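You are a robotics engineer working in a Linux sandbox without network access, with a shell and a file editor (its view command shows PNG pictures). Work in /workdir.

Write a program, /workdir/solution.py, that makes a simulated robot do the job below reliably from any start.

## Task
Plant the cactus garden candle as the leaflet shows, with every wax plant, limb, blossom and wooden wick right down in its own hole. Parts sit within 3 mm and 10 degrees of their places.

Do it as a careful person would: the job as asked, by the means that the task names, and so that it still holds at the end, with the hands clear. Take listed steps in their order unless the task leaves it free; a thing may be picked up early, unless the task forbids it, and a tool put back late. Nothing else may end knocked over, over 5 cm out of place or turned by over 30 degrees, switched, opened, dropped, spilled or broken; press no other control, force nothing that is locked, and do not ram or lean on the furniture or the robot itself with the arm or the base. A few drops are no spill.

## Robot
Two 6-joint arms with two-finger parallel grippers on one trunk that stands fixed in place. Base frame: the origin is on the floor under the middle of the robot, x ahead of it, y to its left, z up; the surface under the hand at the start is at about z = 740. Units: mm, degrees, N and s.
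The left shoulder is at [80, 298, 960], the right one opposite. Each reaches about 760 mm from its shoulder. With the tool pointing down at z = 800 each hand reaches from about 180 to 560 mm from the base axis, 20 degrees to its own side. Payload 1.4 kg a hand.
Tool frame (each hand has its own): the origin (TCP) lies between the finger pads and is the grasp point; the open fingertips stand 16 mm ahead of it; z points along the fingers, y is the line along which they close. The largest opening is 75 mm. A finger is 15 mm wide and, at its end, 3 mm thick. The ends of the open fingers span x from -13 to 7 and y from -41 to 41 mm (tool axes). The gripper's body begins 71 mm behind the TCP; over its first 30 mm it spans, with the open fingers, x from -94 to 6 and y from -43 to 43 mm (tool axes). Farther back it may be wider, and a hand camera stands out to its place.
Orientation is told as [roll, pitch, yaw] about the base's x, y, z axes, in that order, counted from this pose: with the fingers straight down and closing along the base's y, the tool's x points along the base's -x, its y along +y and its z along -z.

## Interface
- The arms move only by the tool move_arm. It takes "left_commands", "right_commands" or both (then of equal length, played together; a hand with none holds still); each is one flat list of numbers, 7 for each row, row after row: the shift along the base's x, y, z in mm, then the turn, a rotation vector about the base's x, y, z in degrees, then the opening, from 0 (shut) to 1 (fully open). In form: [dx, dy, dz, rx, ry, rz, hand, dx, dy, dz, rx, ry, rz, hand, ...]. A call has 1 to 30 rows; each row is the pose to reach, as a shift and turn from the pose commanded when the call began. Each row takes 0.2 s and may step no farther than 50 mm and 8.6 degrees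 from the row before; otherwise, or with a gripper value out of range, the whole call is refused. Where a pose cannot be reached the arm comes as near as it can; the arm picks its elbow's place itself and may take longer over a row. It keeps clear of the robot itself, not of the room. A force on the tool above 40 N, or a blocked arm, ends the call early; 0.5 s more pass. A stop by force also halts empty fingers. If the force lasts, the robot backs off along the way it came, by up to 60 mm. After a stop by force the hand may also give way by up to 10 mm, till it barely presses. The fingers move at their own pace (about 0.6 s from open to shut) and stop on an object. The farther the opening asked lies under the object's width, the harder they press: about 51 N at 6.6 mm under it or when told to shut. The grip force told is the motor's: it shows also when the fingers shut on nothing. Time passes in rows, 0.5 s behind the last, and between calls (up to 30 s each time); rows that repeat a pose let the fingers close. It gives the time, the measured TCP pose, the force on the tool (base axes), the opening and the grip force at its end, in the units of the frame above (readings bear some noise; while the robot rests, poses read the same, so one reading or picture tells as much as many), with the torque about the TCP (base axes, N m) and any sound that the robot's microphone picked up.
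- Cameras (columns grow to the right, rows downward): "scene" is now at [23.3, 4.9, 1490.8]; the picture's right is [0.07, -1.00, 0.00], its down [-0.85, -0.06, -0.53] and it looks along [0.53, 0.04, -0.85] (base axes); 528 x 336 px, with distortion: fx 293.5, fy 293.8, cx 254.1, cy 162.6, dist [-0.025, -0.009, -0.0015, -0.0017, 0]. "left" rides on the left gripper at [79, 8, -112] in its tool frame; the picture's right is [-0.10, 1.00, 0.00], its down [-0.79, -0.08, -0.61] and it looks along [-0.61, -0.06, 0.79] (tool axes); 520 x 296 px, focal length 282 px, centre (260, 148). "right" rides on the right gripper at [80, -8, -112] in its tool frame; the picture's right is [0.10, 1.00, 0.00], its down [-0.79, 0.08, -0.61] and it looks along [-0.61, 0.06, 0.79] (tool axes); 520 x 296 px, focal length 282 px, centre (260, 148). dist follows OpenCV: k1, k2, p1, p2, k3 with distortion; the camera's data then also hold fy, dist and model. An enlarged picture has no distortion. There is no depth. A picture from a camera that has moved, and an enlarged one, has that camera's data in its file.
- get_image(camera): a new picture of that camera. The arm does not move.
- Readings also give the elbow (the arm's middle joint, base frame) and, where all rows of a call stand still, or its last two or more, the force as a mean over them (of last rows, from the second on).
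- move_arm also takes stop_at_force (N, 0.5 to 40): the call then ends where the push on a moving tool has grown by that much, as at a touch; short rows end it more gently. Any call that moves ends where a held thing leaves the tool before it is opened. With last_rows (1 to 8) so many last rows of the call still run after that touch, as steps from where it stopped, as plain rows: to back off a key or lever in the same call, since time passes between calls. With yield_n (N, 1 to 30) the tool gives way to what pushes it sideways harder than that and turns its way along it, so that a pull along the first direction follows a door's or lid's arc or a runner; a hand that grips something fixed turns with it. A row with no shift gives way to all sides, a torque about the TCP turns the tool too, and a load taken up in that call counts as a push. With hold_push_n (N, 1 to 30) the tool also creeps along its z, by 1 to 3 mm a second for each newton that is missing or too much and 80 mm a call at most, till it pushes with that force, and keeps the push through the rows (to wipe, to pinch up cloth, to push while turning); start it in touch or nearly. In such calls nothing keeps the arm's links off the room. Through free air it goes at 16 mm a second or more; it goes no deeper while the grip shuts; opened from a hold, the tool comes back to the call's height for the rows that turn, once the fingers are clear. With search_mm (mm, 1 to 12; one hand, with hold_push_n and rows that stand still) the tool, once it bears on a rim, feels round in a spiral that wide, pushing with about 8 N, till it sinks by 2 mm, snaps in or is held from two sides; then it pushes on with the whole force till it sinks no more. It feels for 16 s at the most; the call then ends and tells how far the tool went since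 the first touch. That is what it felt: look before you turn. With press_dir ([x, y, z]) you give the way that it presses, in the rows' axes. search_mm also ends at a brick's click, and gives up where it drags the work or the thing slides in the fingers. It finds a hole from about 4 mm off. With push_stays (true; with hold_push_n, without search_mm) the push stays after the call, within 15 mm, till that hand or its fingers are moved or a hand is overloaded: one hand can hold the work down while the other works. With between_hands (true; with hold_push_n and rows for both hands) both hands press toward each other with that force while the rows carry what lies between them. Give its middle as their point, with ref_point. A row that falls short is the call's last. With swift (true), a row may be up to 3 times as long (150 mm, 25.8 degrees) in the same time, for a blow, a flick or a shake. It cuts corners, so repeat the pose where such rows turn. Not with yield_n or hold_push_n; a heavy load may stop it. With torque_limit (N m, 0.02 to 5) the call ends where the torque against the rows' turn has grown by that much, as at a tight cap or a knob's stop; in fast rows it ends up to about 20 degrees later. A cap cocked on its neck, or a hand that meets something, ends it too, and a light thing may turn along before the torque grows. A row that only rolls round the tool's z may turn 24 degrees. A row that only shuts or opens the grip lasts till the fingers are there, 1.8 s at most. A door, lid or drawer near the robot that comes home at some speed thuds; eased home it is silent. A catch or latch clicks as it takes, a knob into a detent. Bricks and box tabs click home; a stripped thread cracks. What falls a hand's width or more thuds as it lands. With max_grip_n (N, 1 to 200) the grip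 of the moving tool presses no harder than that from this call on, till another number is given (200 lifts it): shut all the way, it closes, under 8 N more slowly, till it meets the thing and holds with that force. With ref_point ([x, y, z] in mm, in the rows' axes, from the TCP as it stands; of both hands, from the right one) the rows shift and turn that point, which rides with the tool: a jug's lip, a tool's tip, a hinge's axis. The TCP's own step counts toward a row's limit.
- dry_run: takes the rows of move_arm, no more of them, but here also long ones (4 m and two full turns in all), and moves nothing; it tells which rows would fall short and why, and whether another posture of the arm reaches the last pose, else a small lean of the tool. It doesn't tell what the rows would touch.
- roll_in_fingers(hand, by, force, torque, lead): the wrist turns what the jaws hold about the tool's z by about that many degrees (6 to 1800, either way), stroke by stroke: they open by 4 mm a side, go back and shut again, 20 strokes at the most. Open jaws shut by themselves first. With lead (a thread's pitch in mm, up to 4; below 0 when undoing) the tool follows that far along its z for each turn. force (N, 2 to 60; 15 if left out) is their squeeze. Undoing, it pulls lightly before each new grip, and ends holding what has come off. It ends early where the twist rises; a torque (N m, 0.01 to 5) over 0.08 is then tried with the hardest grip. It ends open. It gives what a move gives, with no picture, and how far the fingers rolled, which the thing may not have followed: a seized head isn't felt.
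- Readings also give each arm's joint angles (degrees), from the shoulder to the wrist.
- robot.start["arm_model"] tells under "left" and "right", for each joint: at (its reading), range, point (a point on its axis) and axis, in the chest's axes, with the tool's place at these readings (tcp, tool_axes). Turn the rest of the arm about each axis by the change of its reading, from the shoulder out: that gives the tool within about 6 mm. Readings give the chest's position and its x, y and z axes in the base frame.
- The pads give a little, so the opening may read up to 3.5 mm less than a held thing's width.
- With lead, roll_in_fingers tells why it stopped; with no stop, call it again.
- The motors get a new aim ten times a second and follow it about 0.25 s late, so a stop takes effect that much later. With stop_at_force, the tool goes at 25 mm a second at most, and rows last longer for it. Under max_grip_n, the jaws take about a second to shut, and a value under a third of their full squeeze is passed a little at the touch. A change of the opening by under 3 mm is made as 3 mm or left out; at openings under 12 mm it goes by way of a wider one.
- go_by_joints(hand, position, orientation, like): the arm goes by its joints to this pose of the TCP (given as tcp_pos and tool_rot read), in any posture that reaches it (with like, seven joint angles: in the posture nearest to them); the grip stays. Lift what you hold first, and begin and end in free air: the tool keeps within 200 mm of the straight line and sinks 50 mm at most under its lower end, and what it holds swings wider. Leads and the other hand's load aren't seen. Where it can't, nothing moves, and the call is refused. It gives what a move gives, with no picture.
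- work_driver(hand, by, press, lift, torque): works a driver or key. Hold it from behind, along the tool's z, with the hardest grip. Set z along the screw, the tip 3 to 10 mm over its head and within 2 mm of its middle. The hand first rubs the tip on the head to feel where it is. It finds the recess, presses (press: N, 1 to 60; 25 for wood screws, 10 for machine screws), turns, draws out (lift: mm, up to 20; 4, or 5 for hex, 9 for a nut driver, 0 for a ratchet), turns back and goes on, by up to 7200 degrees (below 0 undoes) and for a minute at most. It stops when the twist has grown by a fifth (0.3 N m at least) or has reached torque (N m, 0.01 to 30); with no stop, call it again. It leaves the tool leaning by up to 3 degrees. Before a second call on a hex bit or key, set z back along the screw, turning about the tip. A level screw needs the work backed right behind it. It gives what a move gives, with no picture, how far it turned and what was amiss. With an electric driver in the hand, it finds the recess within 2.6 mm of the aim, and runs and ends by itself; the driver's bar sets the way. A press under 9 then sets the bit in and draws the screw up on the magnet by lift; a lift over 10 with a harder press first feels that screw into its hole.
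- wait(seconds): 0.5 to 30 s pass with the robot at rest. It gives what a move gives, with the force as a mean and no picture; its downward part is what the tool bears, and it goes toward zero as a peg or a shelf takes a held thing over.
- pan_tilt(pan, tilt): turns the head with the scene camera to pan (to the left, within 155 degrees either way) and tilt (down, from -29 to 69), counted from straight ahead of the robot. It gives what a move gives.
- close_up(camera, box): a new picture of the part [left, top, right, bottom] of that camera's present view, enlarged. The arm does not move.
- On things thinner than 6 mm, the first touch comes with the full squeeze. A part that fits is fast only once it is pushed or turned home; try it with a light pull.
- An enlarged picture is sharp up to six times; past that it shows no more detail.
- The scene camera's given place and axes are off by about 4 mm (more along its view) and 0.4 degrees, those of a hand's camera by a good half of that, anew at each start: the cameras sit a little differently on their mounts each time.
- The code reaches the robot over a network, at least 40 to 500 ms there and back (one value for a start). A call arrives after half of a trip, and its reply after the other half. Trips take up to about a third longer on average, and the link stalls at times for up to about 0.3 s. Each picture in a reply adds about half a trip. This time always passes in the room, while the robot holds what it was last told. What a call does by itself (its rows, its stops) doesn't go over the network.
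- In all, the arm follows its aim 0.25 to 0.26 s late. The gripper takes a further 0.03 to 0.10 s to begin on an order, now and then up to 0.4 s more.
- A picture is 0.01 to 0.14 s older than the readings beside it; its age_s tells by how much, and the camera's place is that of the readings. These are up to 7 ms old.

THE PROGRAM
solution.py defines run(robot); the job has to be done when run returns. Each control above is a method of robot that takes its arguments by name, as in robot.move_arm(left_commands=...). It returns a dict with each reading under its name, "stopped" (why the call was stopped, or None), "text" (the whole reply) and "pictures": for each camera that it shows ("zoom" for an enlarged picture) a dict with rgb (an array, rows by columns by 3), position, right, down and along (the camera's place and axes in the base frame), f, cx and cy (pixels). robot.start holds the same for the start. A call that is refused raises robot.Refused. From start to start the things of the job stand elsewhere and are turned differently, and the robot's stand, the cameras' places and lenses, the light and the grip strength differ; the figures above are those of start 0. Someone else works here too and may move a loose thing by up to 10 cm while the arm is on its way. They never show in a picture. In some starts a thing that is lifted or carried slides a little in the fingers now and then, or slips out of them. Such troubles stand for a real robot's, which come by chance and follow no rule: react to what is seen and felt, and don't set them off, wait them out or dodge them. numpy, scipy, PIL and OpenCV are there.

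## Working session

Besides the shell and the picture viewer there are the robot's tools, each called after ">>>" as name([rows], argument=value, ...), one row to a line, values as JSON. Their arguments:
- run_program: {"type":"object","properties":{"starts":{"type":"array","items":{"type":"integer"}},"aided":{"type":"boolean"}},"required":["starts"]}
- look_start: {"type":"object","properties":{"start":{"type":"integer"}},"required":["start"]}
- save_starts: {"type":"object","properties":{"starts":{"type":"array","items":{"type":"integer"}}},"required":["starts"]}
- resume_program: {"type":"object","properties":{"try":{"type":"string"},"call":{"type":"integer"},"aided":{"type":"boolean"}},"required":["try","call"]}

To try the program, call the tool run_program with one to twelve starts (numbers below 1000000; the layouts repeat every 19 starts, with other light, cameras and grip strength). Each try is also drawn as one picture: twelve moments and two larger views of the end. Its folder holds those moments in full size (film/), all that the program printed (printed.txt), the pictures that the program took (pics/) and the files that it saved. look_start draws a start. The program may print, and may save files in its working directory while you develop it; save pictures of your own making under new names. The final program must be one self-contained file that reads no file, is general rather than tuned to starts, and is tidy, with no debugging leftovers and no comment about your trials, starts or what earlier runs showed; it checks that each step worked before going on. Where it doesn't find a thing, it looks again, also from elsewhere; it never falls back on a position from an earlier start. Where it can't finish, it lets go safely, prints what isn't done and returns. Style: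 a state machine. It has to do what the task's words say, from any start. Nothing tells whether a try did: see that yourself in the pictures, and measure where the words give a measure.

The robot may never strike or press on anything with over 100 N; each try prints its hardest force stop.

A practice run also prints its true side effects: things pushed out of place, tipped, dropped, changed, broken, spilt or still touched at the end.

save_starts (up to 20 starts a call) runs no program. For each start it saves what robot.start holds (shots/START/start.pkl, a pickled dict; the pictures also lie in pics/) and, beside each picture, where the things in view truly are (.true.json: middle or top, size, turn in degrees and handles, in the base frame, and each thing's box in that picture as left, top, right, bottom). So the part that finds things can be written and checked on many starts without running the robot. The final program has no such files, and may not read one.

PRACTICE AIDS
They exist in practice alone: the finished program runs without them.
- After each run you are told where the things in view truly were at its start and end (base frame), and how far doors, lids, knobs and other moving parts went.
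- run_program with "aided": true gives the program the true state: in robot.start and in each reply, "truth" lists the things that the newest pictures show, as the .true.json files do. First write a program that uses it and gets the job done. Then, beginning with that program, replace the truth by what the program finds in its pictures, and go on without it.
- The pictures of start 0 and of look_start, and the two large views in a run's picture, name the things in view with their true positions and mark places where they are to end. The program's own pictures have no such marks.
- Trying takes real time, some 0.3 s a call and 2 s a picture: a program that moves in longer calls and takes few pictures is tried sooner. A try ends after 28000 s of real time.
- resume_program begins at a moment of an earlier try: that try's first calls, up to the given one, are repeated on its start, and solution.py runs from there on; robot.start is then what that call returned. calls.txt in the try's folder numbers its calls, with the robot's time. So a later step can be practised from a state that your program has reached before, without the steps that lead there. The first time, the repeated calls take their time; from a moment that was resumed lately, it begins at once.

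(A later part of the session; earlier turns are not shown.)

```bash
cd /workdir; cat src/60_room.py
```

```text
# ----------------------------------------------------------------- the room
KIT = [("large barrel", "green"), ("trunk", "green"), ("large pad", "lime"), ("small barrel", "teal"),
       ("wick", "brown"), ("wick", "brown"), ("leafy rosette", "purple"), ("plump rosette", "green"),
       ("rose", "red"), ("plump rosette", "blue"), ("pale rosette", "white"), ("blossom", "pink"),
       ("blossom", "yellow"), ("blossom", "orange"), ("arm", "green"), ("arm", "green"),
       ("small pad", "lime"), ("small pad", "lime")]
PARKING = {name: np.array([25.0 * side, -45, 120, 70, 0, 0]) for name, side in SIDE.items()}
PEDESTAL = [block((-300, 158), (-480, 480), (0, 895)), block((-300, 80), (-90, 90), (0, 1600))]
LOOSE_HEIGHT = block((-280, 260), (-WALLS, WALLS), (TABLE, 850))
TABLE_TILES = [(x, y) for x in (-150, 110) for y in (465, 155, -155, -465)]


class Part:
    def __init__(self, kind, colour):
        self.kind, self.colour = kind, colour
        self.pose, self.merit, self.views, self.doubtful = None, 0.0, [], False

    def __str__(self):
        return f"{self.colour} {self.kind}"

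    def body(self):
        return [(solid, self.pose) for solid in SOLIDS[self.kind]]

    def points(self):
        return apply(self.pose, PART_CLOUDS[self.kind].points)

    def middle(self):
        return apply(self.pose, MIDDLES[self.kind])


class Room:
    """The robot, the parts, and the ways to see where they are."""

    def __init__(self, robot):
        self.link = Link(robot)
        self.head = Head(self.link)
        self.hands = left, right = [Hand(self.link, name) for name in SIDE]
        left.other, right.other = right, left
        self.parts = [Part(*entry) for entry in KIT]
        self.leaflet, self.sockets, self.wary, self.terrains = [], [], True, {}

    def lying(self):
        """The parts that have a known place and are in no hand."""
        return [part for part in self.parts if part.pose is not None and all(hand.part is not part for hand in self.hands)]

    def robot(self):
        return [piece for hand in self.hands for piece in hand.body()]

    def terrain(self, without=None):
        """All that is in the way. While the robot is wary, parts may stand anywhere."""
        parts = [part for part in self.lying() if part is not without]
        body = self.leaflet + [(solid, self.link.base) for solid in PEDESTAL] + [(LOOSE_HEIGHT, np.eye(4))] * self.wary
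        key = (len(body), *(part.pose.tobytes() for part in parts))
        if key not in self.terrains:
            heights = raise_ground(GROUND, [piece for part in parts for piece in part.body()])
            self.terrains = dict(list(self.terrains.items())[-1:]) | {key: Terrain(heights, body)}
        return self.terrains[key]

    def go(self, hand, q):
        """Moves an arm clear of all else; the other arm makes way if it has to."""
        for makes_way in (not hand.aloof(q[None])[0], True):
            if makes_way and not hand.other.part:
                hand.other.reach(PARKING[hand.other.name], self.terrain())
            if hand.reach(q, self.terrain()):
                return
        raise Trouble(f"the {hand.name} arm has no clear way")

    def park(self):
        for hand in sorted(self.hands, key=lambda hand: -hand.tool()[2, 3]):
            self.go(hand, PARKING[hand.name])
            hand.grip(FULL_OPENING)

    def find_board(self):
        """Finds the board and the leaflet with the scene camera."""
        for pan, tilt, zoom in ((0, 52, 2.6), (0, 52, 2.0), (4, 48, 2.3), (-4, 56, 3.0)):
            self.link.base = np.eye(4)
            self.head.turn(pan, tilt)
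            view = self.head.look(np.array([560, -20, WAX]), zoom)
            spots = view.ground(dark_spots(view.rgb, 11)[:, :2], WAX)
            count, board = lay_holes(MARKS[:len(TROUGH_HOLES)], ((5, 10), (0, 2), (6, 9)), spots, 0.05)
            if count < 7:
                continue
            self.link.base = inverse(board)
            views = [self.head.look(np.array([-50, y, STAND_TOP]), 4, learn=True) for y in (0, -260, 260)]
            self.head.wide.cast = colour_cast(views)
            leaflet = find_leaflet(self.head.look(np.array([200, 0, 860]), 2.2))
            if leaflet is not None:
                self.leaflet = [(solid, leaflet) for solid in LEAFLET]
                return
        raise Trouble("the trough and its leaflet are not in sight")

    def calibrate(self, hand):
        """Shows the holes to a hand's camera from postures that differ as much as can be."""
        side, terrain = SIDE[hand.name], self.terrain()
        q, cameras = map(np.concatenate, zip(*(hand.lookouts(np.array([-30, side * y, WAX]), (230, 300))
                                               for y in (0, 120, 240))))
        marks = hand.marks_in_view(cameras)
        good = np.flatnonzero((marks > 6) & (hand.frames(q)[-1][:, 2, 3] > 885))
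        good = good[hand.room(q[good], terrain, least=5) == TIERS]
        q, cameras, marks = q[good], cameras[good], marks[good]
        steepest = (marks - 25 * cameras[:, 2, 2] - np.abs(q[:, 4:]).sum(1) / 10).argmax()
        chosen, fingers = [steepest], []
        for _ in range(9):
            chosen.append((cdist(q * [2, 1, 1, 1, 1, 0.6], q[chosen] * [2, 1, 1, 1, 1, 0.6]).min(1) + marks).argmax())
        while chosen:
            if not hand.reach(q[chosen.pop(0)], terrain):
                continue
            chosen.sort(key=lambda k: np.abs(q[k] - hand.aim).max())
            hand.look()
            if len(fingers) < 4:
                fingers.append(hand.zoom(hand.tool()[:3, 3], 32))
                if len(fingers) == 4:
                    hand.find_fingers(fingers)
        if len(hand.calibration.sightings) < 6:
            raise Trouble(f"the {hand.name} camera does not find the holes")
        hand.cast = colour_cast([sighting[1] for sighting in hand.calibration.sightings])

    def visible(self, points, eye, body, without=None):
        return 1 - hidden(points, eye, self.terrain(without).heights, body + self.leaflet).mean()

    def face(self, hand, points, eyes, slope, part):
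        """Brings a free hand's camera to where it sees the points well, and otherwise than other eyes do."""
        X = points.mean(0)
        q, cameras = hand.lookouts(X, (210, 270, 350, 470))
        q, cameras = np.vstack([hand.aim, q]), np.concatenate([[hand.cameras(hand.aim)], cameras])
        ways, distances = unit(cameras[:, :3, 3] - X), np.linalg.norm(cameras[:, :3, 3] - X, axis=1)
        slopes = np.degrees(np.arcsin(ways[:, 2])).clip(1)
        worth = (0.25 * np.minimum(hand.marks_in_view(cameras), 4) - (np.log(slopes / slope) / 0.33) ** 2
                 - distances / 170 - np.linalg.norm((q - hand.aim) * LEVERS, axis=1) / 700)
        for eye in eyes:
            worth -= 4 * (ways @ unit(eye - X)) ** 4
        worth[0] += 0.7 if in_sight(cameras[0], X, 0.72) and distances[0] > 190 else -100
        other, found = hand.other.body() + (part.body()[1:] if part else []), []
        for batch in np.array_split(np.argsort(-worth)[:1500], 15):
            for k in batch[(hand.room(q[batch], self.terrain(), least=5) >= 3) & hand.aloof(q[batch])][:25]:
                own = gripper(hand.name, cameras[k] @ inverse(hand.mount), hand.opening)[:6]
                found.append((worth[k] - 7 * (1 - self.visible(points, cameras[k, :3, 3], own + other, part)), k))
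            if found and max(found)[0] > worth[batch].min(initial=np.inf):
                break
        for _, k in sorted(found, reverse=True)[:4]:
            if hand.reach(q[k], self.terrain()):
                break

    def observe(self, points, part=None, movers=(), slope=42, focus=None, before=()):
        """Enlarged views of some points from the cameras that see them.

        The movers first find new sides from which they see the points, or at least a focus among them.
        """
        points = points[::1 + len(points) // 40]
        X = points.mean(0)
        radius = np.linalg.norm(points - X, axis=1).max() + 16
        eyes = [hand.cameras(hand.aim)[:3, 3] for hand in self.hands if hand not in movers] + [view.eye for view in before]
        for hand in sorted(movers, key=lambda hand: -SIDE[hand.name] * X[1]):
            self.face(hand, points if focus is None else focus, eyes, slope, part)
            eyes.append(hand.cameras(hand.aim)[:3, 3])
        views = []
        for hand in movers if before else self.hands:
            if hand.wide is None and in_sight(hand.cameras(hand.aim), X, 0.95):
                hand.look()
            if (hand.wide and hand.wide.shows(X, 10)
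                    and self.visible(points, hand.wide.eye, hand.in_view() + hand.other.body(), part) > 0.25):
                views.append(hand.zoom(X, radius))
        if all(view.hand for view in before) and self.visible(points, self.head.wide.eye, self.robot(), part) > 0.4:
            views.append(self.head.look(X, 6))
        for view in views:
            view.robot = self.robot()
        return views

    def sight(self, view, part, X):
        """What a view tells of a part near X, apart from the robot and the other things."""
        colour, peg = part.colour, None
        inside, outside = segment(view, colour, view.scale(X), 0.4 if colour == "orange" else 0.15)
        dark = view.rgb.max(2) < min(0.5 * np.percentile(view.rgb.max(2), 97), 110)
        robot = silhouette(view, view.robot, 2) | silhouette(view, view.robot, 9) & dark
        leaflet = silhouette(view, self.leaflet, 3)
        others = [other for other in self.parts if other is not part and other.pose is not None]

        def covers(test, grow):
            return silhouette(view, [piece for other in others if test(other) for piece in other.body()], grow)

        def behind(other):
            return np.linalg.norm(other.middle() - view.eye) > np.linalg.norm(X - view.eye) + 8

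        like, ahead = covers(lambda other: alike(colour, other.colour), 1.8), covers(lambda other: other.colour == "white", 1.8)
        if self.leaflet and (apply(inverse(self.leaflet[0][1]), np.array([X, view.eye]))[:, 2] * [-1, 1] > 0).all():
            ahead |= leaflet
        if part.kind in BALLS:
            endways = part.pose is not None and abs(unit(view.eye - X) @ part.pose[:3, 2]) > 0.75
            inside = bridged(inside & ~like, (12 if endways else 2) * view.scale(X)) | inside
        sole = find_sole(view, X, part.pose) if colour == "white" else None
        if sole is not None:
            inside |= silhouette(view, [(SOLE, sole), (SOLIDS[part.kind][0], sole)])
            peg = view.project(apply(sole, PEG_MIDDLE))
        plain, outside = inside & ~like, outside & ~inside
        if colour == "white":
            plain &= ~robot
        elif part.pose is not None:
            off, twins = off_colour(view.chroma, colour) - view.nearest, covers(lambda other: other.colour == colour, 1.8)
            plain |= morph(inside & (off <= 0), cv2.MORPH_OPEN, 0.7 * view.scale(X)) & ~twins
            foreign = morph(off > np.where(like, 0.07, 0.3), cv2.MORPH_CLOSE, 0.7 * view.scale(X)) & (view.rgb.max(2) > 28)
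            foreign &= ~silhouette(view, part.body()[:1], 3.5)
            outside |= foreign & covers(behind, 1) & ~covers(lambda other: not behind(other), 2) & ~twins & ~plain
        return Sight(view, plain & ~ahead, outside & ~robot & ~ahead, leaflet | morph(like, cv2.MORPH_DILATE, 2), peg)

    def refit(self, part, views, shift, turn, reach=5, about=None, pegs=False, loose=True, least=0.04):
        """Fits a part near its known pose, and mends the places of the views and their hands by what the fit shows.

        A loose part may lie three times as far off as `shift` and `turn` tell, if the views clearly show that.
        It tells whether the evidence for the fit outweighs that against it by `least`.
        """
        sights = [self.sight(view, part, part.middle()) for view in views]
        faint = [part.colour == "white" and abs(unit(view.eye - part.middle()) @ part.pose[:3, 2]) < 0.4
                 and view.hand and view.hand.part is not part for view in views]
        for k, view in enumerate(views):
            if faint[k] and not all(faint):
                sights[k] = Sight(view, *np.zeros((2, *view.size[::-1]), bool))
            if sights[k].peg is None and (pegs or part.colour == "white"):
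                sights[k].peg = find_peg(view, part.kind, part.pose)
        if part.colour == "white" and all(sight.peg is None for sight in sights):
            turn = turn / 2
        fit = fit_part(part.kind, sights, part.pose, shift, turn, reach, about)
        if loose:
            far = fit_part(part.kind, sights, part.pose, 3 * shift, 3 * turn, reach, about)
            fit = far if far.merit > max(fit.merit + 0.04, 0.2) else fit
        if fit.agree < least + 2.5 * fit.clash + 0.5 * fit.spill:
            return False
        for view, miss, slack in zip(views, fit.shifts, fit.slacks):
            view.mend(miss, slack)
        part.pose = fit.pose
        for hand in self.hands:
            if hand.part is part:
                hand.hold = inverse(hand.tool()) @ fit.pose
        return True

    def sits(self, part, seat):
        """Whether a part is seen to sit in a seat. If not, its place is in doubt."""
        for movers in ([], self.hands):
            part.pose = seat
            views = self.observe(part.points(), part, movers, 30)
            seen = self.refit(part, views, np.array([0.4, 0.4, 2]), 2, 4, frame(p=seat[:3, 3]), loose=False)
            part.pose, part.doubtful = seat, not (seen and same_place(part.kind, part.pose, seat, 2.5, 8))
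            if not part.doubtful:
                break
        return not part.doubtful

    def missing(self, colour=None):
        return [part for part in self.parts if part.pose is None and colour in (None, part.colour)]

    def tiles(self, places, zoom):
        views, robot = [self.head.look(np.array([x, y, STAND_TOP]), zoom) for x, y in places], self.robot()
        for view in views:
            view.robot = robot
        return views

    def sweep(self, slope):
        """Wide views of the whole table from the hands' cameras."""
        views = []
        for y in (420, 220, 20, -20, -220, -420):
            hand = self.hands[y < 0]
            for x in (-160, 110):
                self.face(hand, np.array([x, y, WAX + 5]) + 30 * CROSS * [1, 1, 0], [], slope, None)
                hand.look()
                hand.wide.robot = self.robot()
                views.append(hand.wide)
            if y in (20, -420):
                self.go(hand, PARKING[hand.name])
        return views

    def patches(self, view, colour):
        """Areas, places and radii of the patches of a colour on the table that no known thing accounts for."""
        scale = view.scale(view.ground(view.size / 2, STAND_TOP))
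        known = [piece for part in self.parts if part.pose is not None for piece in part.body()]
        mask = segment(view, colour, scale, 0)[0] & ~silhouette(view, self.leaflet + view.robot + known, 3)
        if colour == "white":
            mask = bridged(mask & ~silhouette(view, [(solid, np.eye(4)) for solid in TROUGH_SIDES], 3), 9 * scale)
        mask = morph(mask, cv2.MORPH_OPEN, (7 if colour == "white" else 1.5) * scale)
        _, _, stats, centres = cv2.connectedComponentsWithStats(mask.astype(np.uint8))
        high, low = (view.ground(centres[1:], z + 12) for z in (WAX, BOARD))
        X = np.where(ground_at(high)[:, None] >= WAX, high, low)
        sizes = stats[1:] / view.scale(X)[:, None]
        areas, radii = sizes[:, 4] / view.scale(X), sizes[:, 2:4].max(1) / 2
        good = (areas > 30) & (radii < 110) & (np.abs(X[:, :2] - [-10, 0]) < [265, WALLS - 10]).all(1)
        return list(zip(areas[good], X[good], radii[good].clip(18)))

    def search(self, part, views, X, radius):
        """The best fit of a part within a radius of X, or None."""
        sights, near = [self.sight(view, part, X) for view in views], turned((-radius, radius), (radius, radius))
        blobs = [sight.inside & silhouette(sight.view, [(near, frame(p=X))]) & ~silhouette(sight.view, self.leaflet, 3)
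                 for sight in sights]
        areas = np.array([blob.sum() / view.scale(X) ** 2 for blob, view in zip(blobs, views)])
        starts = [pose for k in np.argsort(-areas)[:2] if areas[k] > 0.02 * SIZES[part.kind] ** 2
                  for pose in guesses(part.kind, sights[k], blobs[k], X[2] - 30, 3 if SYMMETRY[part.kind] > 1 else 6)]
        seats = np.array([*SEATS[part.kind], *(seat for name, seat in self.sockets if name == str(part))])
        return search_part(part.kind, sights, starts, seats) if starts else None

    def identify(self, colour, X, radius, least=0.42):
        """Looks closely at a patch of colour and takes it for the missing part that suits it best, if one does."""
        views, parts = [], {str(part): part for part in self.missing() if alike(part.colour, colour)}.values()
        for slope in (42, 65):
            views += self.observe(X + radius * CROSS * [1, 1, 0.4], None, self.hands, slope, before=views)
            fits = [(part, self.search(part, views, X, radius + 6)) for part in parts] if views else []
            fits = [(part, fit) for part, fit in fits if fit and fit.merit > (least if part.colour == colour else 0.7)]
            part, fit = max(fits, key=lambda entry: (entry[1].merit - 0.15) * SIZES[entry[0].kind], default=(None, None))
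            if len(views) > 1 and (fit.merit > 0.7 if fit else len(views) > 2):
                break
        if fit:
            part.pose, part.merit, part.doubtful = fit.pose, fit.merit, False
            part.views = views if fit.merit < 0.75 else []
        return bool(fit)

    def pursue(self, colour, views, least):
        """Follows up the patches of a colour in some views until no part of that colour is missing."""
        vain = []
        while self.missing(colour) and len(vain) < 4:
            leads = [patch for view in views for patch in self.patches(view, colour)]
            leads = [lead[1:] for lead in sorted(leads, key=lambda lead: -lead[0])]
            if colour == "brown":
                leads = [(apply(seat, 10 * UP), 20) for seat in SEATS["wick"][2:] if self.vacant(seat[:3, 3])] + leads
            leads = [(X, radius) for X, radius in leads if all(np.linalg.norm(X - seen) > 20 for seen in vain)]
            if not leads:
                return
            if not self.identify(colour, *leads[0], least):
                vain.append(leads[0][0])

    def survey(self):
        """Finds the parts whose places are not known: with the scene camera first, then with the hands' cameras."""
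        for part in [part for part in self.lying() if part.doubtful]:
            X, part.pose, self.wary = part.middle(), None, True
            self.identify(part.colour, X, SIZES[part.kind] / 2)
        sought = self.missing()
        for slope, least in ((None, 0.42), (75, 0.35), (45, 0.22)):
            if self.missing():
                self.park()
                self.wary = True
                views = self.sweep(slope) if slope else self.tiles(TABLE_TILES, 3.6)
                for colour in ("green", "teal", "lime", "purple", "red", "blue", "pink", "yellow", "orange", "white", "brown"):
                    self.pursue(colour, views, least)
        self.wary = False
        for part in sorted(sought, key=lambda part: -part.merit):
            if part.pose is not None and part.views:
                fit = self.search(part, part.views, part.middle(), SIZES[part.kind] / 2)
                if fit and fit.merit > part.merit:
                    part.pose, part.merit = fit.pose, fit.merit
            part.views = []
        self.link.free = np.array([self.vacant(mark) for mark in MARKS])

    def vacant(self, hole):
        return all(np.linalg.norm(part.pose[:3, 3] - hole) > 6 for part in self.lying())

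    def fits(self, part, seat):
        """Whether a part can be lowered into a seat without meeting another."""
        points = PART_CLOUDS[part.kind].points
        X = apply(shifted(seat, 3 * UP), points[points[:, 2] >= 0])
        return self.terrain(part).room(X[None], np.array(0))[0] > 0

    def follow_board(self, views):
        """Takes in that the board has been pushed, if the scene camera shows the holes of the stands elsewhere."""
        spots = np.vstack([view.ground(dark_spots(view.rgb, 11)[:, :2], STAND_TOP - CHAMFER) for view in views])
        misses, pairs = cdist(spots, ROUND_STANDS), np.argwhere(ROUND_STANDS[:, 1, None] > ROUND_STANDS[:, 1] + 300)
        count, board = lay_holes(ROUND_STANDS, pairs, spots[misses.min(1) < 33], 0.006)
        pushed = np.linalg.norm(apply(board, ROUND_STANDS) - ROUND_STANDS, axis=1).max()
        if count < 4.5 + (misses < 3).any(0).sum() / 2 or pushed < 4:
            return False
        back = inverse(board)
        self.link.base, self.terrains = back @ self.link.base, {}
        self.leaflet = [(solid, back @ pose) for solid, pose in self.leaflet]
        for calibration in (camera.calibration for camera in (self.head, *self.hands)):
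            calibration.sightings = [(reading, view, apply(back, X), seen) for reading, view, X, seen in calibration.sightings]
        for part in self.lying():
            part.doubtful |= ground_at(part.middle()) < WAX
        return True

    def audit(self):
        """Doubts the places of the parts that the scene camera does not show there."""
        views = self.tiles([(-60, y) for y in (340, 0, -340)], 2.8)
        for view in [] if self.follow_board(views) else views:
            for part in self.lying():
                if part.colour not in ("white", "brown") and view.shows(part.middle(), 25):
                    core = morph(silhouette(view, part.body()), cv2.MORPH_ERODE, 2)
                    sight = self.sight(view, part, part.middle())
                    if (core & sight.outside).sum() > 0.45 * core.sum() and not hidden(part.middle()[None], view.eye)[0]:
                        part.doubtful = True
```

View /workdir/runs/065_start119/film.png

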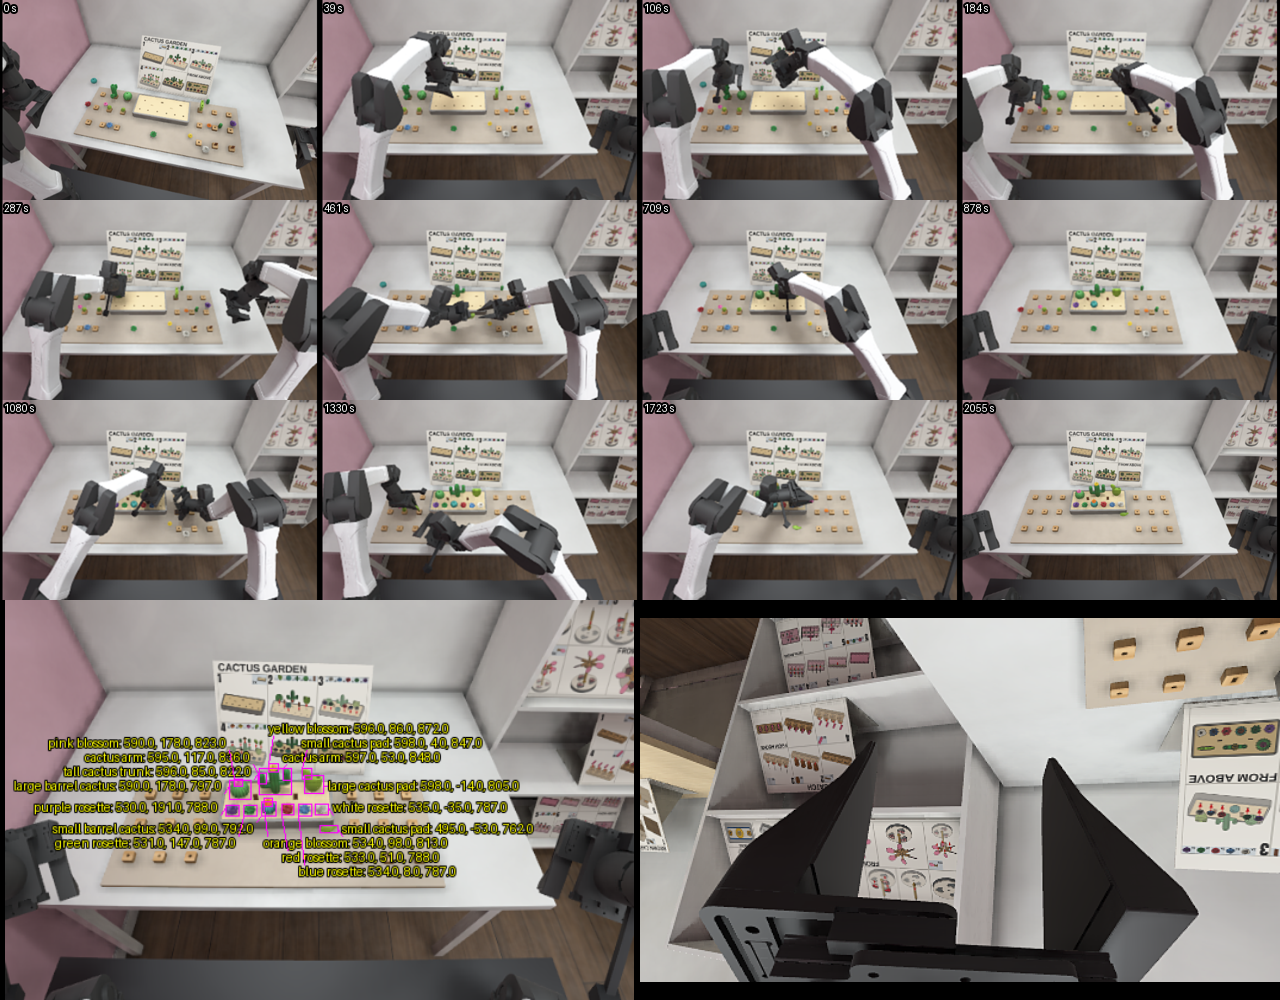

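```bash
cd /workdir; wc -l runs/065_start119/calls.txt; ls runs/065_start119/pics | wc -l; ls runs/065_start119/pics | tail -5; head -c 600 runs/065_start119/calls.txt; echo; grep -n "stop" runs/065_start119/calls.txt | cut -c1-200 | tail -20; tail -150 runs/065_start119/calls.txt | cut -c1-90 | awk '{printf "%s | ", $0} NR%3==0{print ""}' | head -60
```

```text
1578 runs/065_start119/calls.txt
1492
988_zoom.png
993_right.json
993_right.png
994_zoom.json
994_zoom.png
1 2.2 s move_arm
2 4.4 s move_arm
3 5.7 s pan_tilt
4 5.8 s get_image
5 5.9 s close_up
6 6.1 s close_up
7 6.3 s close_up
8 6.5 s close_up
9 6.7 s close_up
10 7.0 s dry_run
11 11.1 s move_arm
12 11.2 s get_image
13 11.3 s close_up
14 11.5 s dry_run
15 13.7 s move_arm
16 13.8 s get_image
17 14.0 s close_up
18 14.2 s dry_run
19 16.2 s move_arm
20 16.3 s get_image
21 16.5 s close_up
22 16.7 s dry_run
23 18.5 s move_arm
24 18.6 s get_image
25 18.8 s close_up
26 19.0 s dry_run
27 22.4 s move_arm
28 22.5 s get_image
29 22.7 s get_image
30 22.9 s dry_run
31 25.1 s move_arm
32 25.2 s get_image
33 25.4 s
1429 1913.8 s close_up | 1430 1921.4 s move_arm | 1431 1921.6 s dry_run | 
1432 1925.0 s move_arm | 1433 1925.2 s dry_run | 1434 1930.0 s move_arm | 
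1435 1932.6 s move_arm | 1436 1932.7 s get_image | 1437 1932.9 s close_up | 
1438 1935.7 s move_arm | 1439 1938.3 s move_arm | 1440 1940.9 s move_arm | 
1441 1942.9 s move_arm | 1442 1944.5 s move_arm | 1443 1945.3 s go_by_joints | 
1444 1946.9 s wait | 1445 1947.9 s move_arm | 1446 1950.9 s move_arm | 
1447 1951.1 s dry_run | 1448 1955.7 s move_arm | 1449 1956.9 s move_arm | 
1450 1957.0 s close_up | 1451 1957.2 s close_up | 1452 1957.3 s close_up | 
1453 1958.2 s close_up | 1454 1958.4 s close_up | 1455 1958.6 s close_up | 
1456 1958.8 s close_up | 1457 1958.9 s close_up | 1458 1959.1 s close_up | 
1459 1959.2 s close_up | 1460 1959.4 s close_up | 1461 1960.0 s dry_run | 
1462 1963.0 s move_arm | 1463 1963.3 s dry_run | 1464 1967.9 s move_arm | 
1465 1968.0 s get_image | 1466 1968.2 s get_image | 1467 1968.4 s close_up | 
1468 1968.5 s get_image | 1469 1968.7 s close_up | 1470 1968.9 s close_up | 
1471 1972.0 s dry_run | 1472 1975.0 s move_arm | 1473 1975.1 s dry_run | 
1474 1979.7 s move_arm | 1475 1979.9 s close_up | 1476 1980.1 s close_up | 
1477 1980.2 s close_up | 1478 1981.5 s dry_run | 1479 1984.6 s move_arm | 
1480 1984.9 s dry_run | 1481 1989.5 s move_arm | 1482 1989.6 s get_image | 
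1483 1989.8 s close_up | 1484 1990.0 s get_image | 1485 1990.2 s close_up | 
1486 1990.3 s close_up | 1487 1993.0 s dry_run | 1488 1996.0 s move_arm | 
1489 1996.1 s dry_run | 1490 2000.7 s move_arm | 1491 2001.0 s close_up | 
1492 2001.2 s close_up | 1493 2001.3 s close_up | 1494 2002.5 s dry_run | 
1495 2005.5 s move_arm | 1496 2005.8 s dry_run | 1497 2010.4 s move_arm | 
1498 2010.5 s get_image | 1499 2010.7 s get_image | 1500 2010.8 s close_up | 
1501 2011.0 s get_image | 1502 2011.2 s close_up | 1503 2011.3 s close_up | 
1504 2012.8 s dry_run | 1505 2014.4 s move_arm | 1506 2014.6 s dry_run | 
1507 2018.6 s move_arm | 1508 2018.7 s get_image | 1509 2018.9 s get_image | 
1510 2019.1 s close_up | 1511 2019.2 s get_image | 1512 2019.4 s close_up | 
1513 2020.0 s dry_run | 1514 2021.6 s move_arm | 1515 2022.0 s dry_run | 
1516 2025.0 s move_arm | 1517 2025.1 s get_image | 1518 2025.2 s get_image | 
1519 2025.4 s close_up | 1520 2025.6 s get_image | 1521 2025.8 s close_up | 
1522 2025.9 s close_up | 1523 2026.3 s close_up | 1524 2026.5 s close_up | 
1525 2026.9 s close_up | 1526 2027.2 s close_up | 1527 2027.4 s close_up | 
1528 2027.5 s close_up | 1529 2028.1 s close_up | 1530 2028.3 s close_up | 
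1531 2028.5 s close_up | 1532 2028.8 s close_up | 1533 2028.9 s close_up | 
1534 2029.2 s close_up | 1535 2029.4 s close_up | 1536 2029.6 s close_up | 
1537 2029.9 s close_up | 1538 2030.1 s close_up | 1539 2030.4 s close_up | 
1540 2030.6 s close_up | 1541 2030.9 s close_up | 1542 2031.0 s close_up | 
1543 2031.7 s dry_run | 1544 2033.7 s move_arm | 1545 2034.2 s dry_run | 
1546 2036.4 s move_arm | 1547 2036.5 s get_image | 1548 2036.7 s close_up | 
1549 2036.9 s get_image | 1550 2037.0 s close_up | 1551 2037.6 s dry_run | 
1552 2039.2 s move_arm | 1553 2039.5 s dry_run | 1554 2041.7 s move_arm | 
1555 2041.8 s get_image | 1556 2042.0 s get_image | 1557 2042.2 s close_up | 
1558 2042.3 s get_image | 1559 2042.5 s close_up | 1560 2042.8 s close_up | 
1561 2042.9 s close_up | 1562 2043.1 s close_up | 1563 2043.4 s close_up | 
1564 2043.6 s close_up | 1565 2043.9 s close_up | 1566 2044.0 s close_up | 
1567 2044.2 s close_up | 1568 2044.5 s close_up | 1569 2044.8 s close_up | 
1570 2044.9 s close_up | 1571 2045.1 s close_up | 1572 2045.4 s dry_run | 
1573 2049.5 s move_arm | 1574 2049.6 s dry_run | 1575 2054.2 s move_arm | 
1576 2054.3 s close_up | 1577 2054.5 s close_up | 1578 2054.6 s close_up | 
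```

```bash
cd /workdir; cat src/50_robot.py
```

```text
# ---------------------------------------------------------------- the robot
FRICTION = np.array([0.15, 0.4, 0.3, 0.25, 0.25, 0.2])
# The joints' stiffness in N mm for each square degree.
STIFFNESS = np.array([80, 80, 80, 20, 10, 10]) * 1000 * np.radians(1) ** 2
FULL_OPENING, STANDOFF, LIFT = 75.0, 38.0, 32.0
# The squeeze in newtons of one hand, and of each of two hands on the same small part, whose petals bear the sum.
GRIP_FORCE, SHARED_GRIP_FORCE = 20.0, 11.0
LEVERS = np.array([11, 11, 8, 5, 3.5, 2.5])


class Trouble(Exception):
    """A step did not go as planned."""


class Link:
    """The line to the robot. It keeps the latest readings and the board's place."""

    def __init__(self, robot):
        self.robot, self.readings = robot, dict(robot.start)
        self.tools = {hand: read_pose(self.readings, hand) for hand in SIDE}
        self.base = np.eye(4)
        self.free = np.ones(len(MARKS), bool)

    def call(self, name, **arguments):
        reply = getattr(self.robot, name)(**arguments)
        self.readings.update(reply)
        self.tools.update({hand: read_pose(reply, hand) for hand in SIDE if hand + "_tcp_pos" in reply})
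        return reply

    def enlarge(self, camera, wide, middle, zoom):
        half = wide.size / 2 / np.clip(zoom, 1, 6)
        middle = np.clip(middle, half, wide.size - half)
        box = [float(v) for v in (*(middle - half), *(middle + half))]
        picture = self.call("close_up", camera=camera, box=box)["pictures"]["zoom"]
        return View(picture, wide.pose @ inverse(wide.given) @ given_pose(picture), wide.cast)


class Head:
    """The scene camera."""

    def __init__(self, link):
        self.link = link
        self.calibration = Calibration(self.cameras, [8, 8, 6, 0.8, 0.8, 0.8], [0.2, 0.2, 0.2, 0.01, 0.01, 0.01])
        self.wide = None

    def cameras(self, given, errors):
        T = self.link.base @ given
        return frame(twist(errors)[..., :3, :3] @ T[:3, :3], T[:3, 3] + errors[..., :3])

    def turn(self, pan, tilt):
        self.link.call("pan_tilt", pan=pan, tilt=tilt)
        picture = self.link.call("get_image", camera="scene")["pictures"]["scene"]
        self.wide = View(picture, given_pose(picture))

    def look(self, X, zoom, learn=False):
        self.wide.pose = self.cameras(self.wide.given, self.calibration.errors)
        view = self.link.enlarge("scene", self.wide, self.wide.project(X), zoom)
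        if learn:
            self.calibration.learn(view.given, view, self.link.free)
            view.pose = self.cameras(view.given, self.calibration.errors)
        return view


def tool_of_camera(R, mount, ray, X, distance):
    """Tool frames of the turns R whose camera has X on a ray of its own."""
    return frame(R, X - R @ (mount[:3, 3] + distance * mount[:3, :3] @ ray))


def fall_risk(X):
    """Grows with the height of places, and as they near the table's front edge."""
    return (-170 - X[..., 0]).clip(0) + 0.3 * (X[..., 2] - 880).clip(0)


def in_sight(camera, X, share):
    """Whether a place lies within a share of the field of a hand's camera."""
    Y = apply(inverse(camera), X)
    return (np.abs(Y[:2]) < share * Y[2] * np.array([0.92, 0.52])).all()


class Hand:
    """An arm with its gripper and camera. Frames are true ones, joints are as read."""

    def __init__(self, link, name):
        self.link, self.name, self.other = link, name, None
        self.aim, self.opening, self.force = self.joints(), FULL_OPENING, GRIP_FORCE
        self.part, self.hold, self.width = None, None, 0.0
        self.wide, self.cast, self.slack = None, 0j, 2.0
        self.lag, self.side, self.play = np.zeros(6), np.ones(6), np.zeros(18)
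        self.mount = self.given_mount = inverse(link.tools[name]) @ given_pose(link.readings["pictures"][name])
        self.root = frame(p=[60, 300 * SIDE[name], 960])
        self.calibration = Calibration(self.cameras,
                                       [2, 2, 2, 2.5, 2.5, 3, 8, 8, 4, 0.7, 1.2, 1] + [0.3] * 6,
                                       [0.12, 0.08, 0.1, 0.18, 0.18, 0.12] + [0] * 12)

    def read(self, what):
        return self.link.readings[f"{self.name}_{what}"]

    def joints(self):
        return backward(self.name, self.link.tools[self.name])[0]

    def trailing(self):
        """How far the tool lies from its aim."""
        return apart(forward(self.name, self.aim), self.link.tools[self.name])[0]

    def base(self, errors):
        return self.link.base @ self.root @ twist(errors[..., 6:12]) @ inverse(self.root)

    def errors(self):
        """The arm's lasting errors, and those that the last pictures showed in its present posture."""
        return self.calibration.errors + self.play

    def frames(self, q, errors=None):
        errors = self.errors() if errors is None else errors
        return self.base(errors) @ np.array(links(self.name, q + errors[..., :6]))

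    def cameras(self, q, errors=None):
        errors = self.errors() if errors is None else errors
        return self.frames(q, errors)[-1] @ twist(errors[..., 12:]) @ self.mount

    def tool(self):
        return self.frames(self.joints())[-1]

    def body(self):
        frames = self.frames(self.joints())
        return list(zip(LINKS, frames)) + gripper(self.name, frames[-1], self.read("finger_gap"))

    def carry(self):
        """Keeps the pose of a held part up with the tool."""
        if self.part:
            self.part.pose = self.tool() @ self.hold

    def slipped(self):
        """Whether the fingers have shut farther than their grasp allows."""
        return self.read("finger_gap") < 0.6 * self.width - 2

    def mend(self, shift, slack):
        """Takes in that the tool truly lies by a shift from where it was thought to be, within a slack."""
        self.play[6:9] += shift @ self.link.base[:3, :3]
        self.slack = min(self.slack, slack)
        self.wide.pose = shifted(self.wide.pose, shift)
        self.carry()

    def in_view(self):
        """The solids of the gripper that its own camera can see."""
        return gripper(self.name, self.tool(), self.read("finger_gap"))[:7]

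    def solve(self, T):
        """Joints for true tool frames, and the degrees that they keep from their ends, both as read and in truth."""
        errors = self.errors()
        q, margin = backward(self.name, inverse(self.base(errors)) @ T)
        q, true_margin = q - errors[:6], backward(self.name, inverse(self.link.base) @ T)[1]
        return q, np.min([margin, true_margin + 3, np.minimum(q - LOW, HIGH - q).min(-1)], axis=0)

    def room(self, q, terrain, least=0, opening=None, body=None):
        """The tiers of margin that rows of joints keep from the terrain, the arm itself, and a body.

        Left to itself, it takes the gripper as it is, with its load, and the other arm for the body.
        """
        frames, (points, needs) = self.frames(q), gripper_points(self.name, self.opening if opening is None else opening)
        if opening is None and self.part:
            cloud = PART_CLOUDS[self.part.kind]
            points, needs = np.vstack([points, apply(self.hold, cloud.points)]), np.r_[needs, cloud.needs]
        if body is None:
            body = self.other.body() + (self.other.part.body() if self.other.part not in (None, self.part) else [])
        X, needs = apply(frames[-1], points), np.maximum(needs, np.reshape(least, (-1, 1))) + np.zeros((len(q), 1), int)
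        tiers = terrain.room(X, needs)
        clear = tiers > 0
        frames, X, needs = frames[:, clear], X[clear], needs[clear]
        upper, *lower = [apply(T, cloud.points) for T, cloud in zip(frames, LINK_CLOUDS)]
        lower = np.concatenate(lower, axis=1)
        itself = np.minimum(room_from(apply(inverse(frames[0]), X), 5, [(LINKS[0], np.eye(4))]),
                            room_from(X, 5, [(SHOULDER, self.link.base @ self.root)]))
        itself[(np.abs(upper[..., 1]) > WALLS).any(1)] = 0
        tiers[clear] = np.min([tiers[clear], 2 * itself, terrain.room(lower, np.array(5)), room_from(X, needs, body),
                               room_from(np.concatenate([upper, lower], axis=1), 5, body)], axis=0)
        return tiers

    def aloof(self, q):
        """Whether rows of joints leave the other arm room to work."""
        *frames, tools = self.frames(q)
        X = [apply(T, cloud.points) for T, cloud in zip(frames, LINK_CLOUDS)]
        X.append(apply(tools, gripper_points(self.name, self.opening)[0]))
        return room_from(np.concatenate(X, axis=1), 9, self.other.body()) > 0

    def route(self, goal, terrain):
        """A short and clear path of joints to the goal that the robot accepts, or None.

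        It leads through stations: first a few over and behind its ends, then ever more that are strewn about.
        """
        def cost(a, b):
            length = np.linalg.norm((b - a) * LEVERS)
            q = np.linspace(a, b, int(length / 8) + 2)
            places = self.frames(q)[-1][:, :3, 3]
            from_ends = cdist(places, ends[:, :3, 3])
            tiers = self.room(q, terrain, (from_ends.min(1) / 7).astype(int).clip(0, 4))
            if (tiers[from_ends[:, 0] > 20] == 0).any():
                return np.inf
            risks = 0.3 * (835 - places[:, 2]).clip(0) + (0.3 * fall_risk(places) if self.part else 0)
            return 25 + length + (np.array([400, 80, 30, 6, 0])[tiers] + risks).sum()

        if self.room(goal[None], terrain)[0] == 0:
            return None
        ends, chance = self.frames(np.array([self.aim, goal]))[-1], np.random.default_rng(0)
        ways = (25 * UP, 55 * UP, 100 * UP, -40 * ends[:, :3, 2], 30 * UP - 80 * ends[:, :3, 2])
        q, margin = self.solve(np.concatenate([shifted(ends, way) for way in ways]))
        stations, known, refusals = np.vstack([self.aim, goal, q[margin > 2]]), {}, 0
        for count in (0, 150, 500):
            if count:
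                spreads = chance.uniform(5, 50, (count, 1)) * [0.8, 0.6, 0.6, 1, 1, 1]
                q = np.clip(self.aim + chance.random((count, 1)).round(1) * (goal - self.aim)
                            + spreads * chance.normal(size=(count, 6)), LOW + 8, HIGH - 8)
                good = (self.room(q, terrain, 4) > 1) & (self.solve(self.frames(q)[-1])[1] > 2)
                stations = np.vstack([stations, q[good]])
            costs = 25 + cdist(stations * LEVERS, stations * LEVERS)
            far = costs > np.sort(costs, axis=1)[:, :13][:, -1:]
            costs[far & far.T] = np.inf
            for (i, j), value in known.items():
                costs[i, j] = value
            while len(known) < 150 + count and refusals < 8:
                before, path = dijkstra(costs, indices=0, return_predecessors=True)[1], [1]
                while path[0] > 0:
                    path.insert(0, before[path[0]])
                if path[0] < 0:
                    break
                legs = list(zip(path, path[1:]))
                new = [leg for leg in legs if leg not in known]
                if not new and self.accepts(self.rows(stations[path[1:]])):
                    return list(stations[path[1:]])
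                refusals += not new
                leg = (new or [max(legs, key=known.get)])[-1]
                costs[leg] = known[leg] = cost(*stations[list(leg)]) if new else np.inf
        return None

    def commands(self, rows):
        origin, numbers, turn = forward(self.name, self.aim), [], np.zeros(3)
        for T in forward(self.name, np.array(rows)):
            short = np.degrees(rotvec(T[:3, :3] @ origin[:3, :3].T))
            turn = min(short, short - 360 * unit(short + 1e-9), key=lambda v: np.linalg.norm(v - turn))
            numbers += [*(T[:3, 3] - origin[:3, 3]), *turn, self.opening / FULL_OPENING]
        return {self.name + "_commands": [float(v) for v in numbers]}

    def accepts(self, rows):
        try:
            reply = self.link.call("dry_run", **self.commands(rows[::-(len(rows) // 30 + 1)][:30][::-1]))
        except self.link.robot.Refused:
            return False
        return "fall short" not in reply["text"]

    def send(self, rows, **options):
        """Plays rows of joints; raises Trouble if the arm does not get through them."""
        self.wide, self.slack = None, max(self.slack, 1.0)
        for batch in np.split(np.array(rows), range(30, len(rows), 30)):
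            reply = self.link.call("move_arm", **self.commands(batch), **options)
            short = re.search(r"out of reach.*?row (\d+)", reply["text"])
            self.aim = self.joints() if reply["stopped"] else batch[int(short[1]) - 1 if short else -1]
            self.carry()
            if reply["stopped"] or short:
                self.anchor()
                raise Trouble(f"the {self.name} arm did not get through: {reply['stopped'] or 'out of reach'}")

    def anchor(self):
        """Has the robot aim at the pose that it measures, with the elbow bent the usual way."""
        q, like = self.joints(), list(self.read("joint angles"))
        like[3] = max(like[3], float(LOW[2]))
        with suppress(self.link.robot.Refused):
            self.link.call("go_by_joints", hand=self.name, position=self.read("tcp_pos"),
                           orientation=self.read("tool_rot"), like=like)
            self.aim = q

    def rows(self, path, step=44.0):
        """Divides a path of joints into rows that the robot accepts."""
        rows = [self.aim]
        for goal in np.clip(path, LOW, HIGH):
            count = 1
            while True:
                piece = np.linspace(rows[-1], goal, count + 1)
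                frames = forward(self.name, piece)
                if all(d < step and a < 8 for d, a in map(apart, frames, frames[1:])):
                    break
                count += 1 + count // 6
            rows += list(piece[1:])
        return rows[1:]

    def travel(self, path):
        """Follows a path at speed, and eases into its corners and its end."""
        eased = []
        for start, goal in zip([self.aim] + path, path):
            length = max(np.linalg.norm((goal - start) * LEVERS), 1)
            eased += [goal + (start - goal) * rest / length for rest in (24, 7, 0) if rest < length]
        self.lag, self.play, self.slack = np.zeros(6), np.zeros(18), 2.0
        self.send(self.rows(eased))
        if self.trailing() > 6.5:
            self.anchor()
            self.send(self.rows(path[-1:]))

    def reach(self, goal, terrain):
        """Goes to some joints if there is a clear way."""
        path = self.route(goal, terrain) if np.abs(goal - self.aim).max() > 0.5 else []
        if path:
            self.travel(path)
        return path is not None

    def glide(self, shift, step=4.0):
        """Shifts the tool along a straight line, each joint led by as much as its friction holds it back."""
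        start, count = self.joints(), int(np.linalg.norm(shift) / step) + 1
        line, margins = self.solve(shifted(np.array([self.tool()] * (count + 1)), np.linspace(0, shift, count + 1)))
        line = line[np.minimum.accumulate(margins) > 0]
        if len(line) > 1:
            lag = np.where(np.abs(line[-1] - start) > 0.15, np.sign(line[-1] - start) * FRICTION, self.aim - start)
            self.send(self.rows([(self.aim + start + lag) / 2, *(line + lag)]))

    def withdraw(self, terrain):
        """Takes a load out of a cramped place: up, or if that way is not clear, back along the fingers.

        A peg that sticks in its hole is worked loose, since a hard pull would drag the board. It tells whether the load came.
        """
        start, at = self.tool(), self.part.pose[:3, 3]
        self.glide(12 * UP)
        for force in (1, 2, 3, 0):
            if self.tool()[2, 3] > start[2, 3] + 6.5 or self.trailing() < 7:
                break
            self.press(shifted(start, 10 * bool(force) * UP), at, -force, force)
        else:
            return False
        tool = self.tool()
        ways = np.array([(LIFT - 12) * UP, -STANDOFF * tool[:3, 2]])
        self.glide(ways[(self.room(self.solve(shifted(np.array([tool] * 2), ways))[0], terrain) > 0).argmax()])
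        return True

    def creep(self, T, start, fresh=False):
        """Comes to T slowly from the shift `start`, each joint turning one known way, so that its friction repeats.

        It learns from each try, and gives the shift that is left.
        """
        goal, margin = self.solve(T)
        if margin < 0:
            raise Trouble(f"the {self.name} arm does not reach there")
        back = self.solve(shifted(T, start))[0] - goal
        if fresh:
            self.side = np.sign(np.where(np.abs(back) > 0.12, back, self.joints() - goal + 1e-9))
            self.lag = -self.side * FRICTION
        shares = (1, 1, 0.7, 0.5, 0.35, 0.25, 0.17, 0.1, 0.05, 0)
        self.send(self.rows([goal + self.lag + share * (back + 3 * self.side * FRICTION) for share in shares]))
        self.lag += 0.85 * np.clip(goal - self.joints(), -0.5, 0.5)
        return T[:3, 3] - self.tool()[:3, 3]

    def creep_on(self, T):
        """Goes on from a creep to T, as slowly and with the same lead."""
        count = int(apart(T, self.tool())[0] / 1.2) + 2
        self.send(self.rows(np.linspace(self.aim, self.solve(T)[0] + self.lag, count + 1)[1:]))

    def press(self, T, at, force, sway=0.0):
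        """Aims at T and presses down through the place `at`, which circles and turns to and fro by `sway` mm and degrees."""
        share = np.linspace(0, 1, 30 if sway else 5)
        swell, angle = sway * np.sqrt(np.sin(np.pi * share).clip(0)), 2 * np.pi * share
        turns = axis_turn(2, swell * np.sin(2 * angle))
        circle = swell[:, None] * np.c_[np.cos(3 * angle), np.sin(3 * angle), 0 * angle]
        q = self.solve(T)[0]
        levers = (apply(self.frames(q + np.eye(6))[-1] @ inverse(T), at)[:, 2] - at[2])
        rows = self.solve(frame(turns, at + circle - turns @ at) @ T)[0] - force * levers / STIFFNESS
        self.send(self.rows(rows + np.outer((1 - 5 * share).clip(0, 0.75), self.aim - rows[0])))

    def grip(self, opening, force=GRIP_FORCE):
        if (opening, force) != (self.opening, self.force):
            self.opening, self.force = float(opening), force
            self.send([self.aim], max_grip_n=force)

    def look(self):
        """A wide picture. The holes that it shows correct the places of the camera and the tool."""
        for _ in range(4):
            picture, before = self.link.call("get_image", camera=self.name)["pictures"][self.name], self.link.tools[self.name]
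            self.link.tools[self.name] = given_pose(picture) @ inverse(self.given_mount)
            if apart(before, self.link.tools[self.name])[0] < 1:
                break
        q = self.joints()
        self.wide = View(picture, self.cameras(q), self.cast)
        errors, marks = self.calibration.learn(q, self.wide, self.link.free)
        if marks:
            self.play, self.slack = errors - self.calibration.errors, 0.4
        self.wide.pose = self.cameras(q)
        self.carry()

    def zoom(self, X, radius):
        zoom = self.wide.size[1] / 2 / (radius * self.wide.scale(X))
        view = self.link.enlarge(self.name, self.wide, self.wide.project(X), zoom)
        view.hand, view.slack = self, self.slack * max(np.linalg.norm(X - view.eye) / 300, 1)
        return view

    def find_fingers(self, views):
        """Learns where the camera truly sits, from what stays dark in like views before several grounds."""
        tool, gap = self.tool(), self.read("finger_gap")
        view, body = views[-1], gripper(self.name, np.eye(4), gap)
        tips = [Solid(apply(pose, solid.corners)) for solid, pose in (body[0], body[3])]
        near = silhouette(view, [(solid, tool) for solid in tips], 5)
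        rest = silhouette(view, [(solid, tool @ pose) for solid, pose in body[1:3] + body[4:]], 2)
        grey = cv2.GaussianBlur(np.max([view.rgb.max(2) for view in views], axis=0), (0, 0), 0.6)
        dark = grey < cv2.threshold(grey[near], 0, 1, cv2.THRESH_OTSU)[0]
        view.slack = 0.01
        fit = Fit(tips, [Sight(view, dark & near, ~dark, rest)], tool, tool, [3, 3, 3, 0.05, 0.05, 0.05], 4)
        if fit.clash < 0.03:
            self.mount = inverse(fit.pose) @ tool @ self.mount

    def lookouts(self, X, distances):
        """Joints from which the camera faces X, with the camera's frames."""
        heading, lean, roll = np.meshgrid(np.arange(-135, 136, 15), np.arange(-12, 100, 11), (-80, -40, 0, 40, 80))
        R = tool_turn(heading.ravel(), lean.ravel(), roll.ravel())
        tools = np.concatenate([tool_of_camera(R, self.mount, unit(np.array([0, down, 1])), X, distance)
                                for down in (0, -0.3) for distance in distances])
        q, margin = self.solve(tools)
        good = (margin > 10) & (np.abs(q[:, 4]) < 70) & (tools[:, 2, 3] > TABLE + 50)
        return q[good], tools[good] @ self.mount

    def marks_in_view(self, cameras):
        Y = apply(inverse(cameras), MARKS[self.link.free])
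        steep = (cameras[:, None, 2, 3] - MARKS[self.link.free, 2]) > 0.28 * np.linalg.norm(Y, axis=-1)
        return (steep & (np.abs(Y[..., :2]) < Y[..., 2:] * [0.88, 0.5]).all(-1) & (Y[..., 2] < 520)
                & ((Y[..., 1] < -0.1 * Y[..., 2]) | (np.abs(Y[..., 0]) < 0.2 * Y[..., 2]))).sum(1)
```

```bash
cd /workdir; cat mont.py; awk '$2>1480 && $2<1690' runs/065_start119/calls.txt | awk '{printf "%s:%s ", $1, substr($4,1,5)} END{print ""}' | fold -w 220; awk '$2>1480' runs/065_start119/calls.txt | awk '$4=="wait"||$4=="go_by_joints"'
```

```text
import sys, cv2, numpy as np
def mont(paths, out, cols=2, scale=1.0, labels=True):
    ims=[cv2.imread(p) if isinstance(p,str) else p for p in paths]
    ims=[cv2.resize(i,None,fx=scale,fy=scale,interpolation=cv2.INTER_CUBIC) for i in ims]
    h=max(i.shape[0] for i in ims); w=max(i.shape[1] for i in ims)
    rows=(len(ims)+cols-1)//cols
    M=np.zeros((rows*h,cols*w,3),np.uint8)
    for k,i in enumerate(ims):
        r,c=divmod(k,cols)
        M[r*h:r*h+i.shape[0],c*w:c*w+i.shape[1]]=i
        if labels and isinstance(paths[k],str):
            t='/'.join(paths[k].split('/')[-3:]).replace('/pics','').replace('.png','')
            cv2.putText(M,t,(c*w+3,r*h+12),cv2.FONT_HERSHEY_SIMPLEX,0.4,(0,255,255),1)
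    cv2.imwrite(out,M)
def scatter(x,y,c=None,size=(300,220),title=''):
    im=np.full((size[1],size[0],3),255,np.uint8); x=np.asarray(x,float); y=np.asarray(y,float)
    n=lambda v,s:(15+(v-v.min())/(np.ptp(v)+1e-9)*(s-30)).astype(int)
    for i,(a,b) in enumerate(zip(n(x,size[0]),size[1]-n(y,size[1]))):
        cv2.circle(im,(int(a),int(b)),2,(0,0,0) if c is None else (0,0,255) if c[i]>0 else (255,0,0),-1)
    cv2.putText(im,'%s x%.1f..%.1f y%.2f..%.2f'%(title,x.min(),x.max(),y.min(),y.max()),(2,11),0,0.38,(0,0,0),1)
    cv2.rectangle(im,(0,0),(size[0]-1,size[1]-1),(150,150,150)); return im
if __name__=='__main__':
    mont(sys.argv[4:],sys.argv[1],int(sys.argv[2]),float(sys.argv[3]))
1102:move_ 1103:move_ 1104:move_ 1105:move_ 1106:move_ 1107:move_ 1108:move_ 1109:move_ 1110:get_i 1111:close 1112:close 1113:dry_r 1114:move_ 1115:close 1116:get_i 1117:close 1118:move_ 1119:move_ 1120:wait 1121:get_i 1
122:close 1123:dry_r 1124:move_ 1125:close 1126:get_i 1127:get_i 1128:wait 1129:close 1130:close 1131:wait 1132:close 1133:close 1134:wait 1135:dry_r 1136:move_ 1137:move_ 1138:move_ 1139:move_ 1140:move_ 1141:dry_r 1142
:move_ 1143:dry_r 1144:move_ 1145:move_ 1146:close 1147:close 1148:close 1149:dry_r 1150:move_ 1151:dry_r 1152:move_ 1153:get_i 1154:close 1155:get_i 1156:close 1157:close 1158:move_ 1159:dry_r 1160:move_ 1161:move_ 1162
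:get_i 1163:close 1164:close 1165:move_ 1166:move_ 1167:move_ 1168:move_ 1169:move_ 1170:get_i 1171:close 1172:dry_r 1173:move_ 1174:dry_r 1175:move_ 1176:move_ 1177:dry_r 1178:move_ 1179:move_ 1180:get_i 1181:get_i 1182
:close 1183:get_i 1184:get_i 1185:close 1186:close 1187:move_ 1188:move_ 1189:move_ 1190:move_ 1191:move_ 1192:move_ 1193:get_i 1194:get_i 1195:close 1196:get_i 1197:close 1198:close 1199:dry_r 1200:move_ 1201:dry_r 1202
:move_ 1203:move_ 1204:dry_r 1205:move_ 1206:move_ 1207:get_i 1208:get_i 1209:close 1210:get_i 1211:close 1212:close 1213:move_ 1214:move_ 1215:move_ 1216:move_ 1217:move_ 1218:move_ 1219:move_ 1220:move_ 1221:get_i 1222
:get_i 1223:close 1224:get_i 1225:close 1226:close 1227:dry_r 1228:move_ 1229:move_ 1230:dry_r 1231:move_ 1232:get_i 1233:close 1234:get_i 1235:get_i 1236:close 1237:close 1238:close 1239:move_ 1240:move_ 1241:move_ 1242
:move_ 1243:move_ 1244:get_i 1245:close 1246:close 1247:move_ 1248:move_ 1249:get_i 1250:close 1251:close 1252:dry_r 1253:move_ 1254:move_ 1255:dry_r 
1120 1513.7 s wait
1128 1519.2 s wait
1131 1521.5 s wait
1134 1523.7 s wait
1302 1758.2 s go_by_joints
1403 1892.1 s go_by_joints
1404 1893.7 s wait
1443 1945.3 s go_by_joints
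1444 1946.9 s wait
```

```bash
cd /workdir; P=runs/065_start119/pics; ls $P | grep png | awk -F_ '$1>=1085 && $1<=1135' | sort -n | tr '\n' ' '; python mont.py tmp/o.png 4 0.75 $(ls $P | grep png | awk -F_ '$1>=1088 && $1<=1135' | sort -n | sed "s#^#$P/#")
```

```text
1086_zoom.png 1087_zoom.png 1088_zoom.png 1093_left.png 1094_zoom.png 1099_left.png 1100_zoom.png 1107_left.png 1108_zoom.png 1109_right.png 1110_zoom.png 1111_zoom.png 1114_right.png 1115_zoom.png 1123_left.png 1124_zoom.png 1125_zoom.png 1126_zoom.png 1129_left.png 1130_zoom.png 1131_zoom.png 1132_zoom.png 
```

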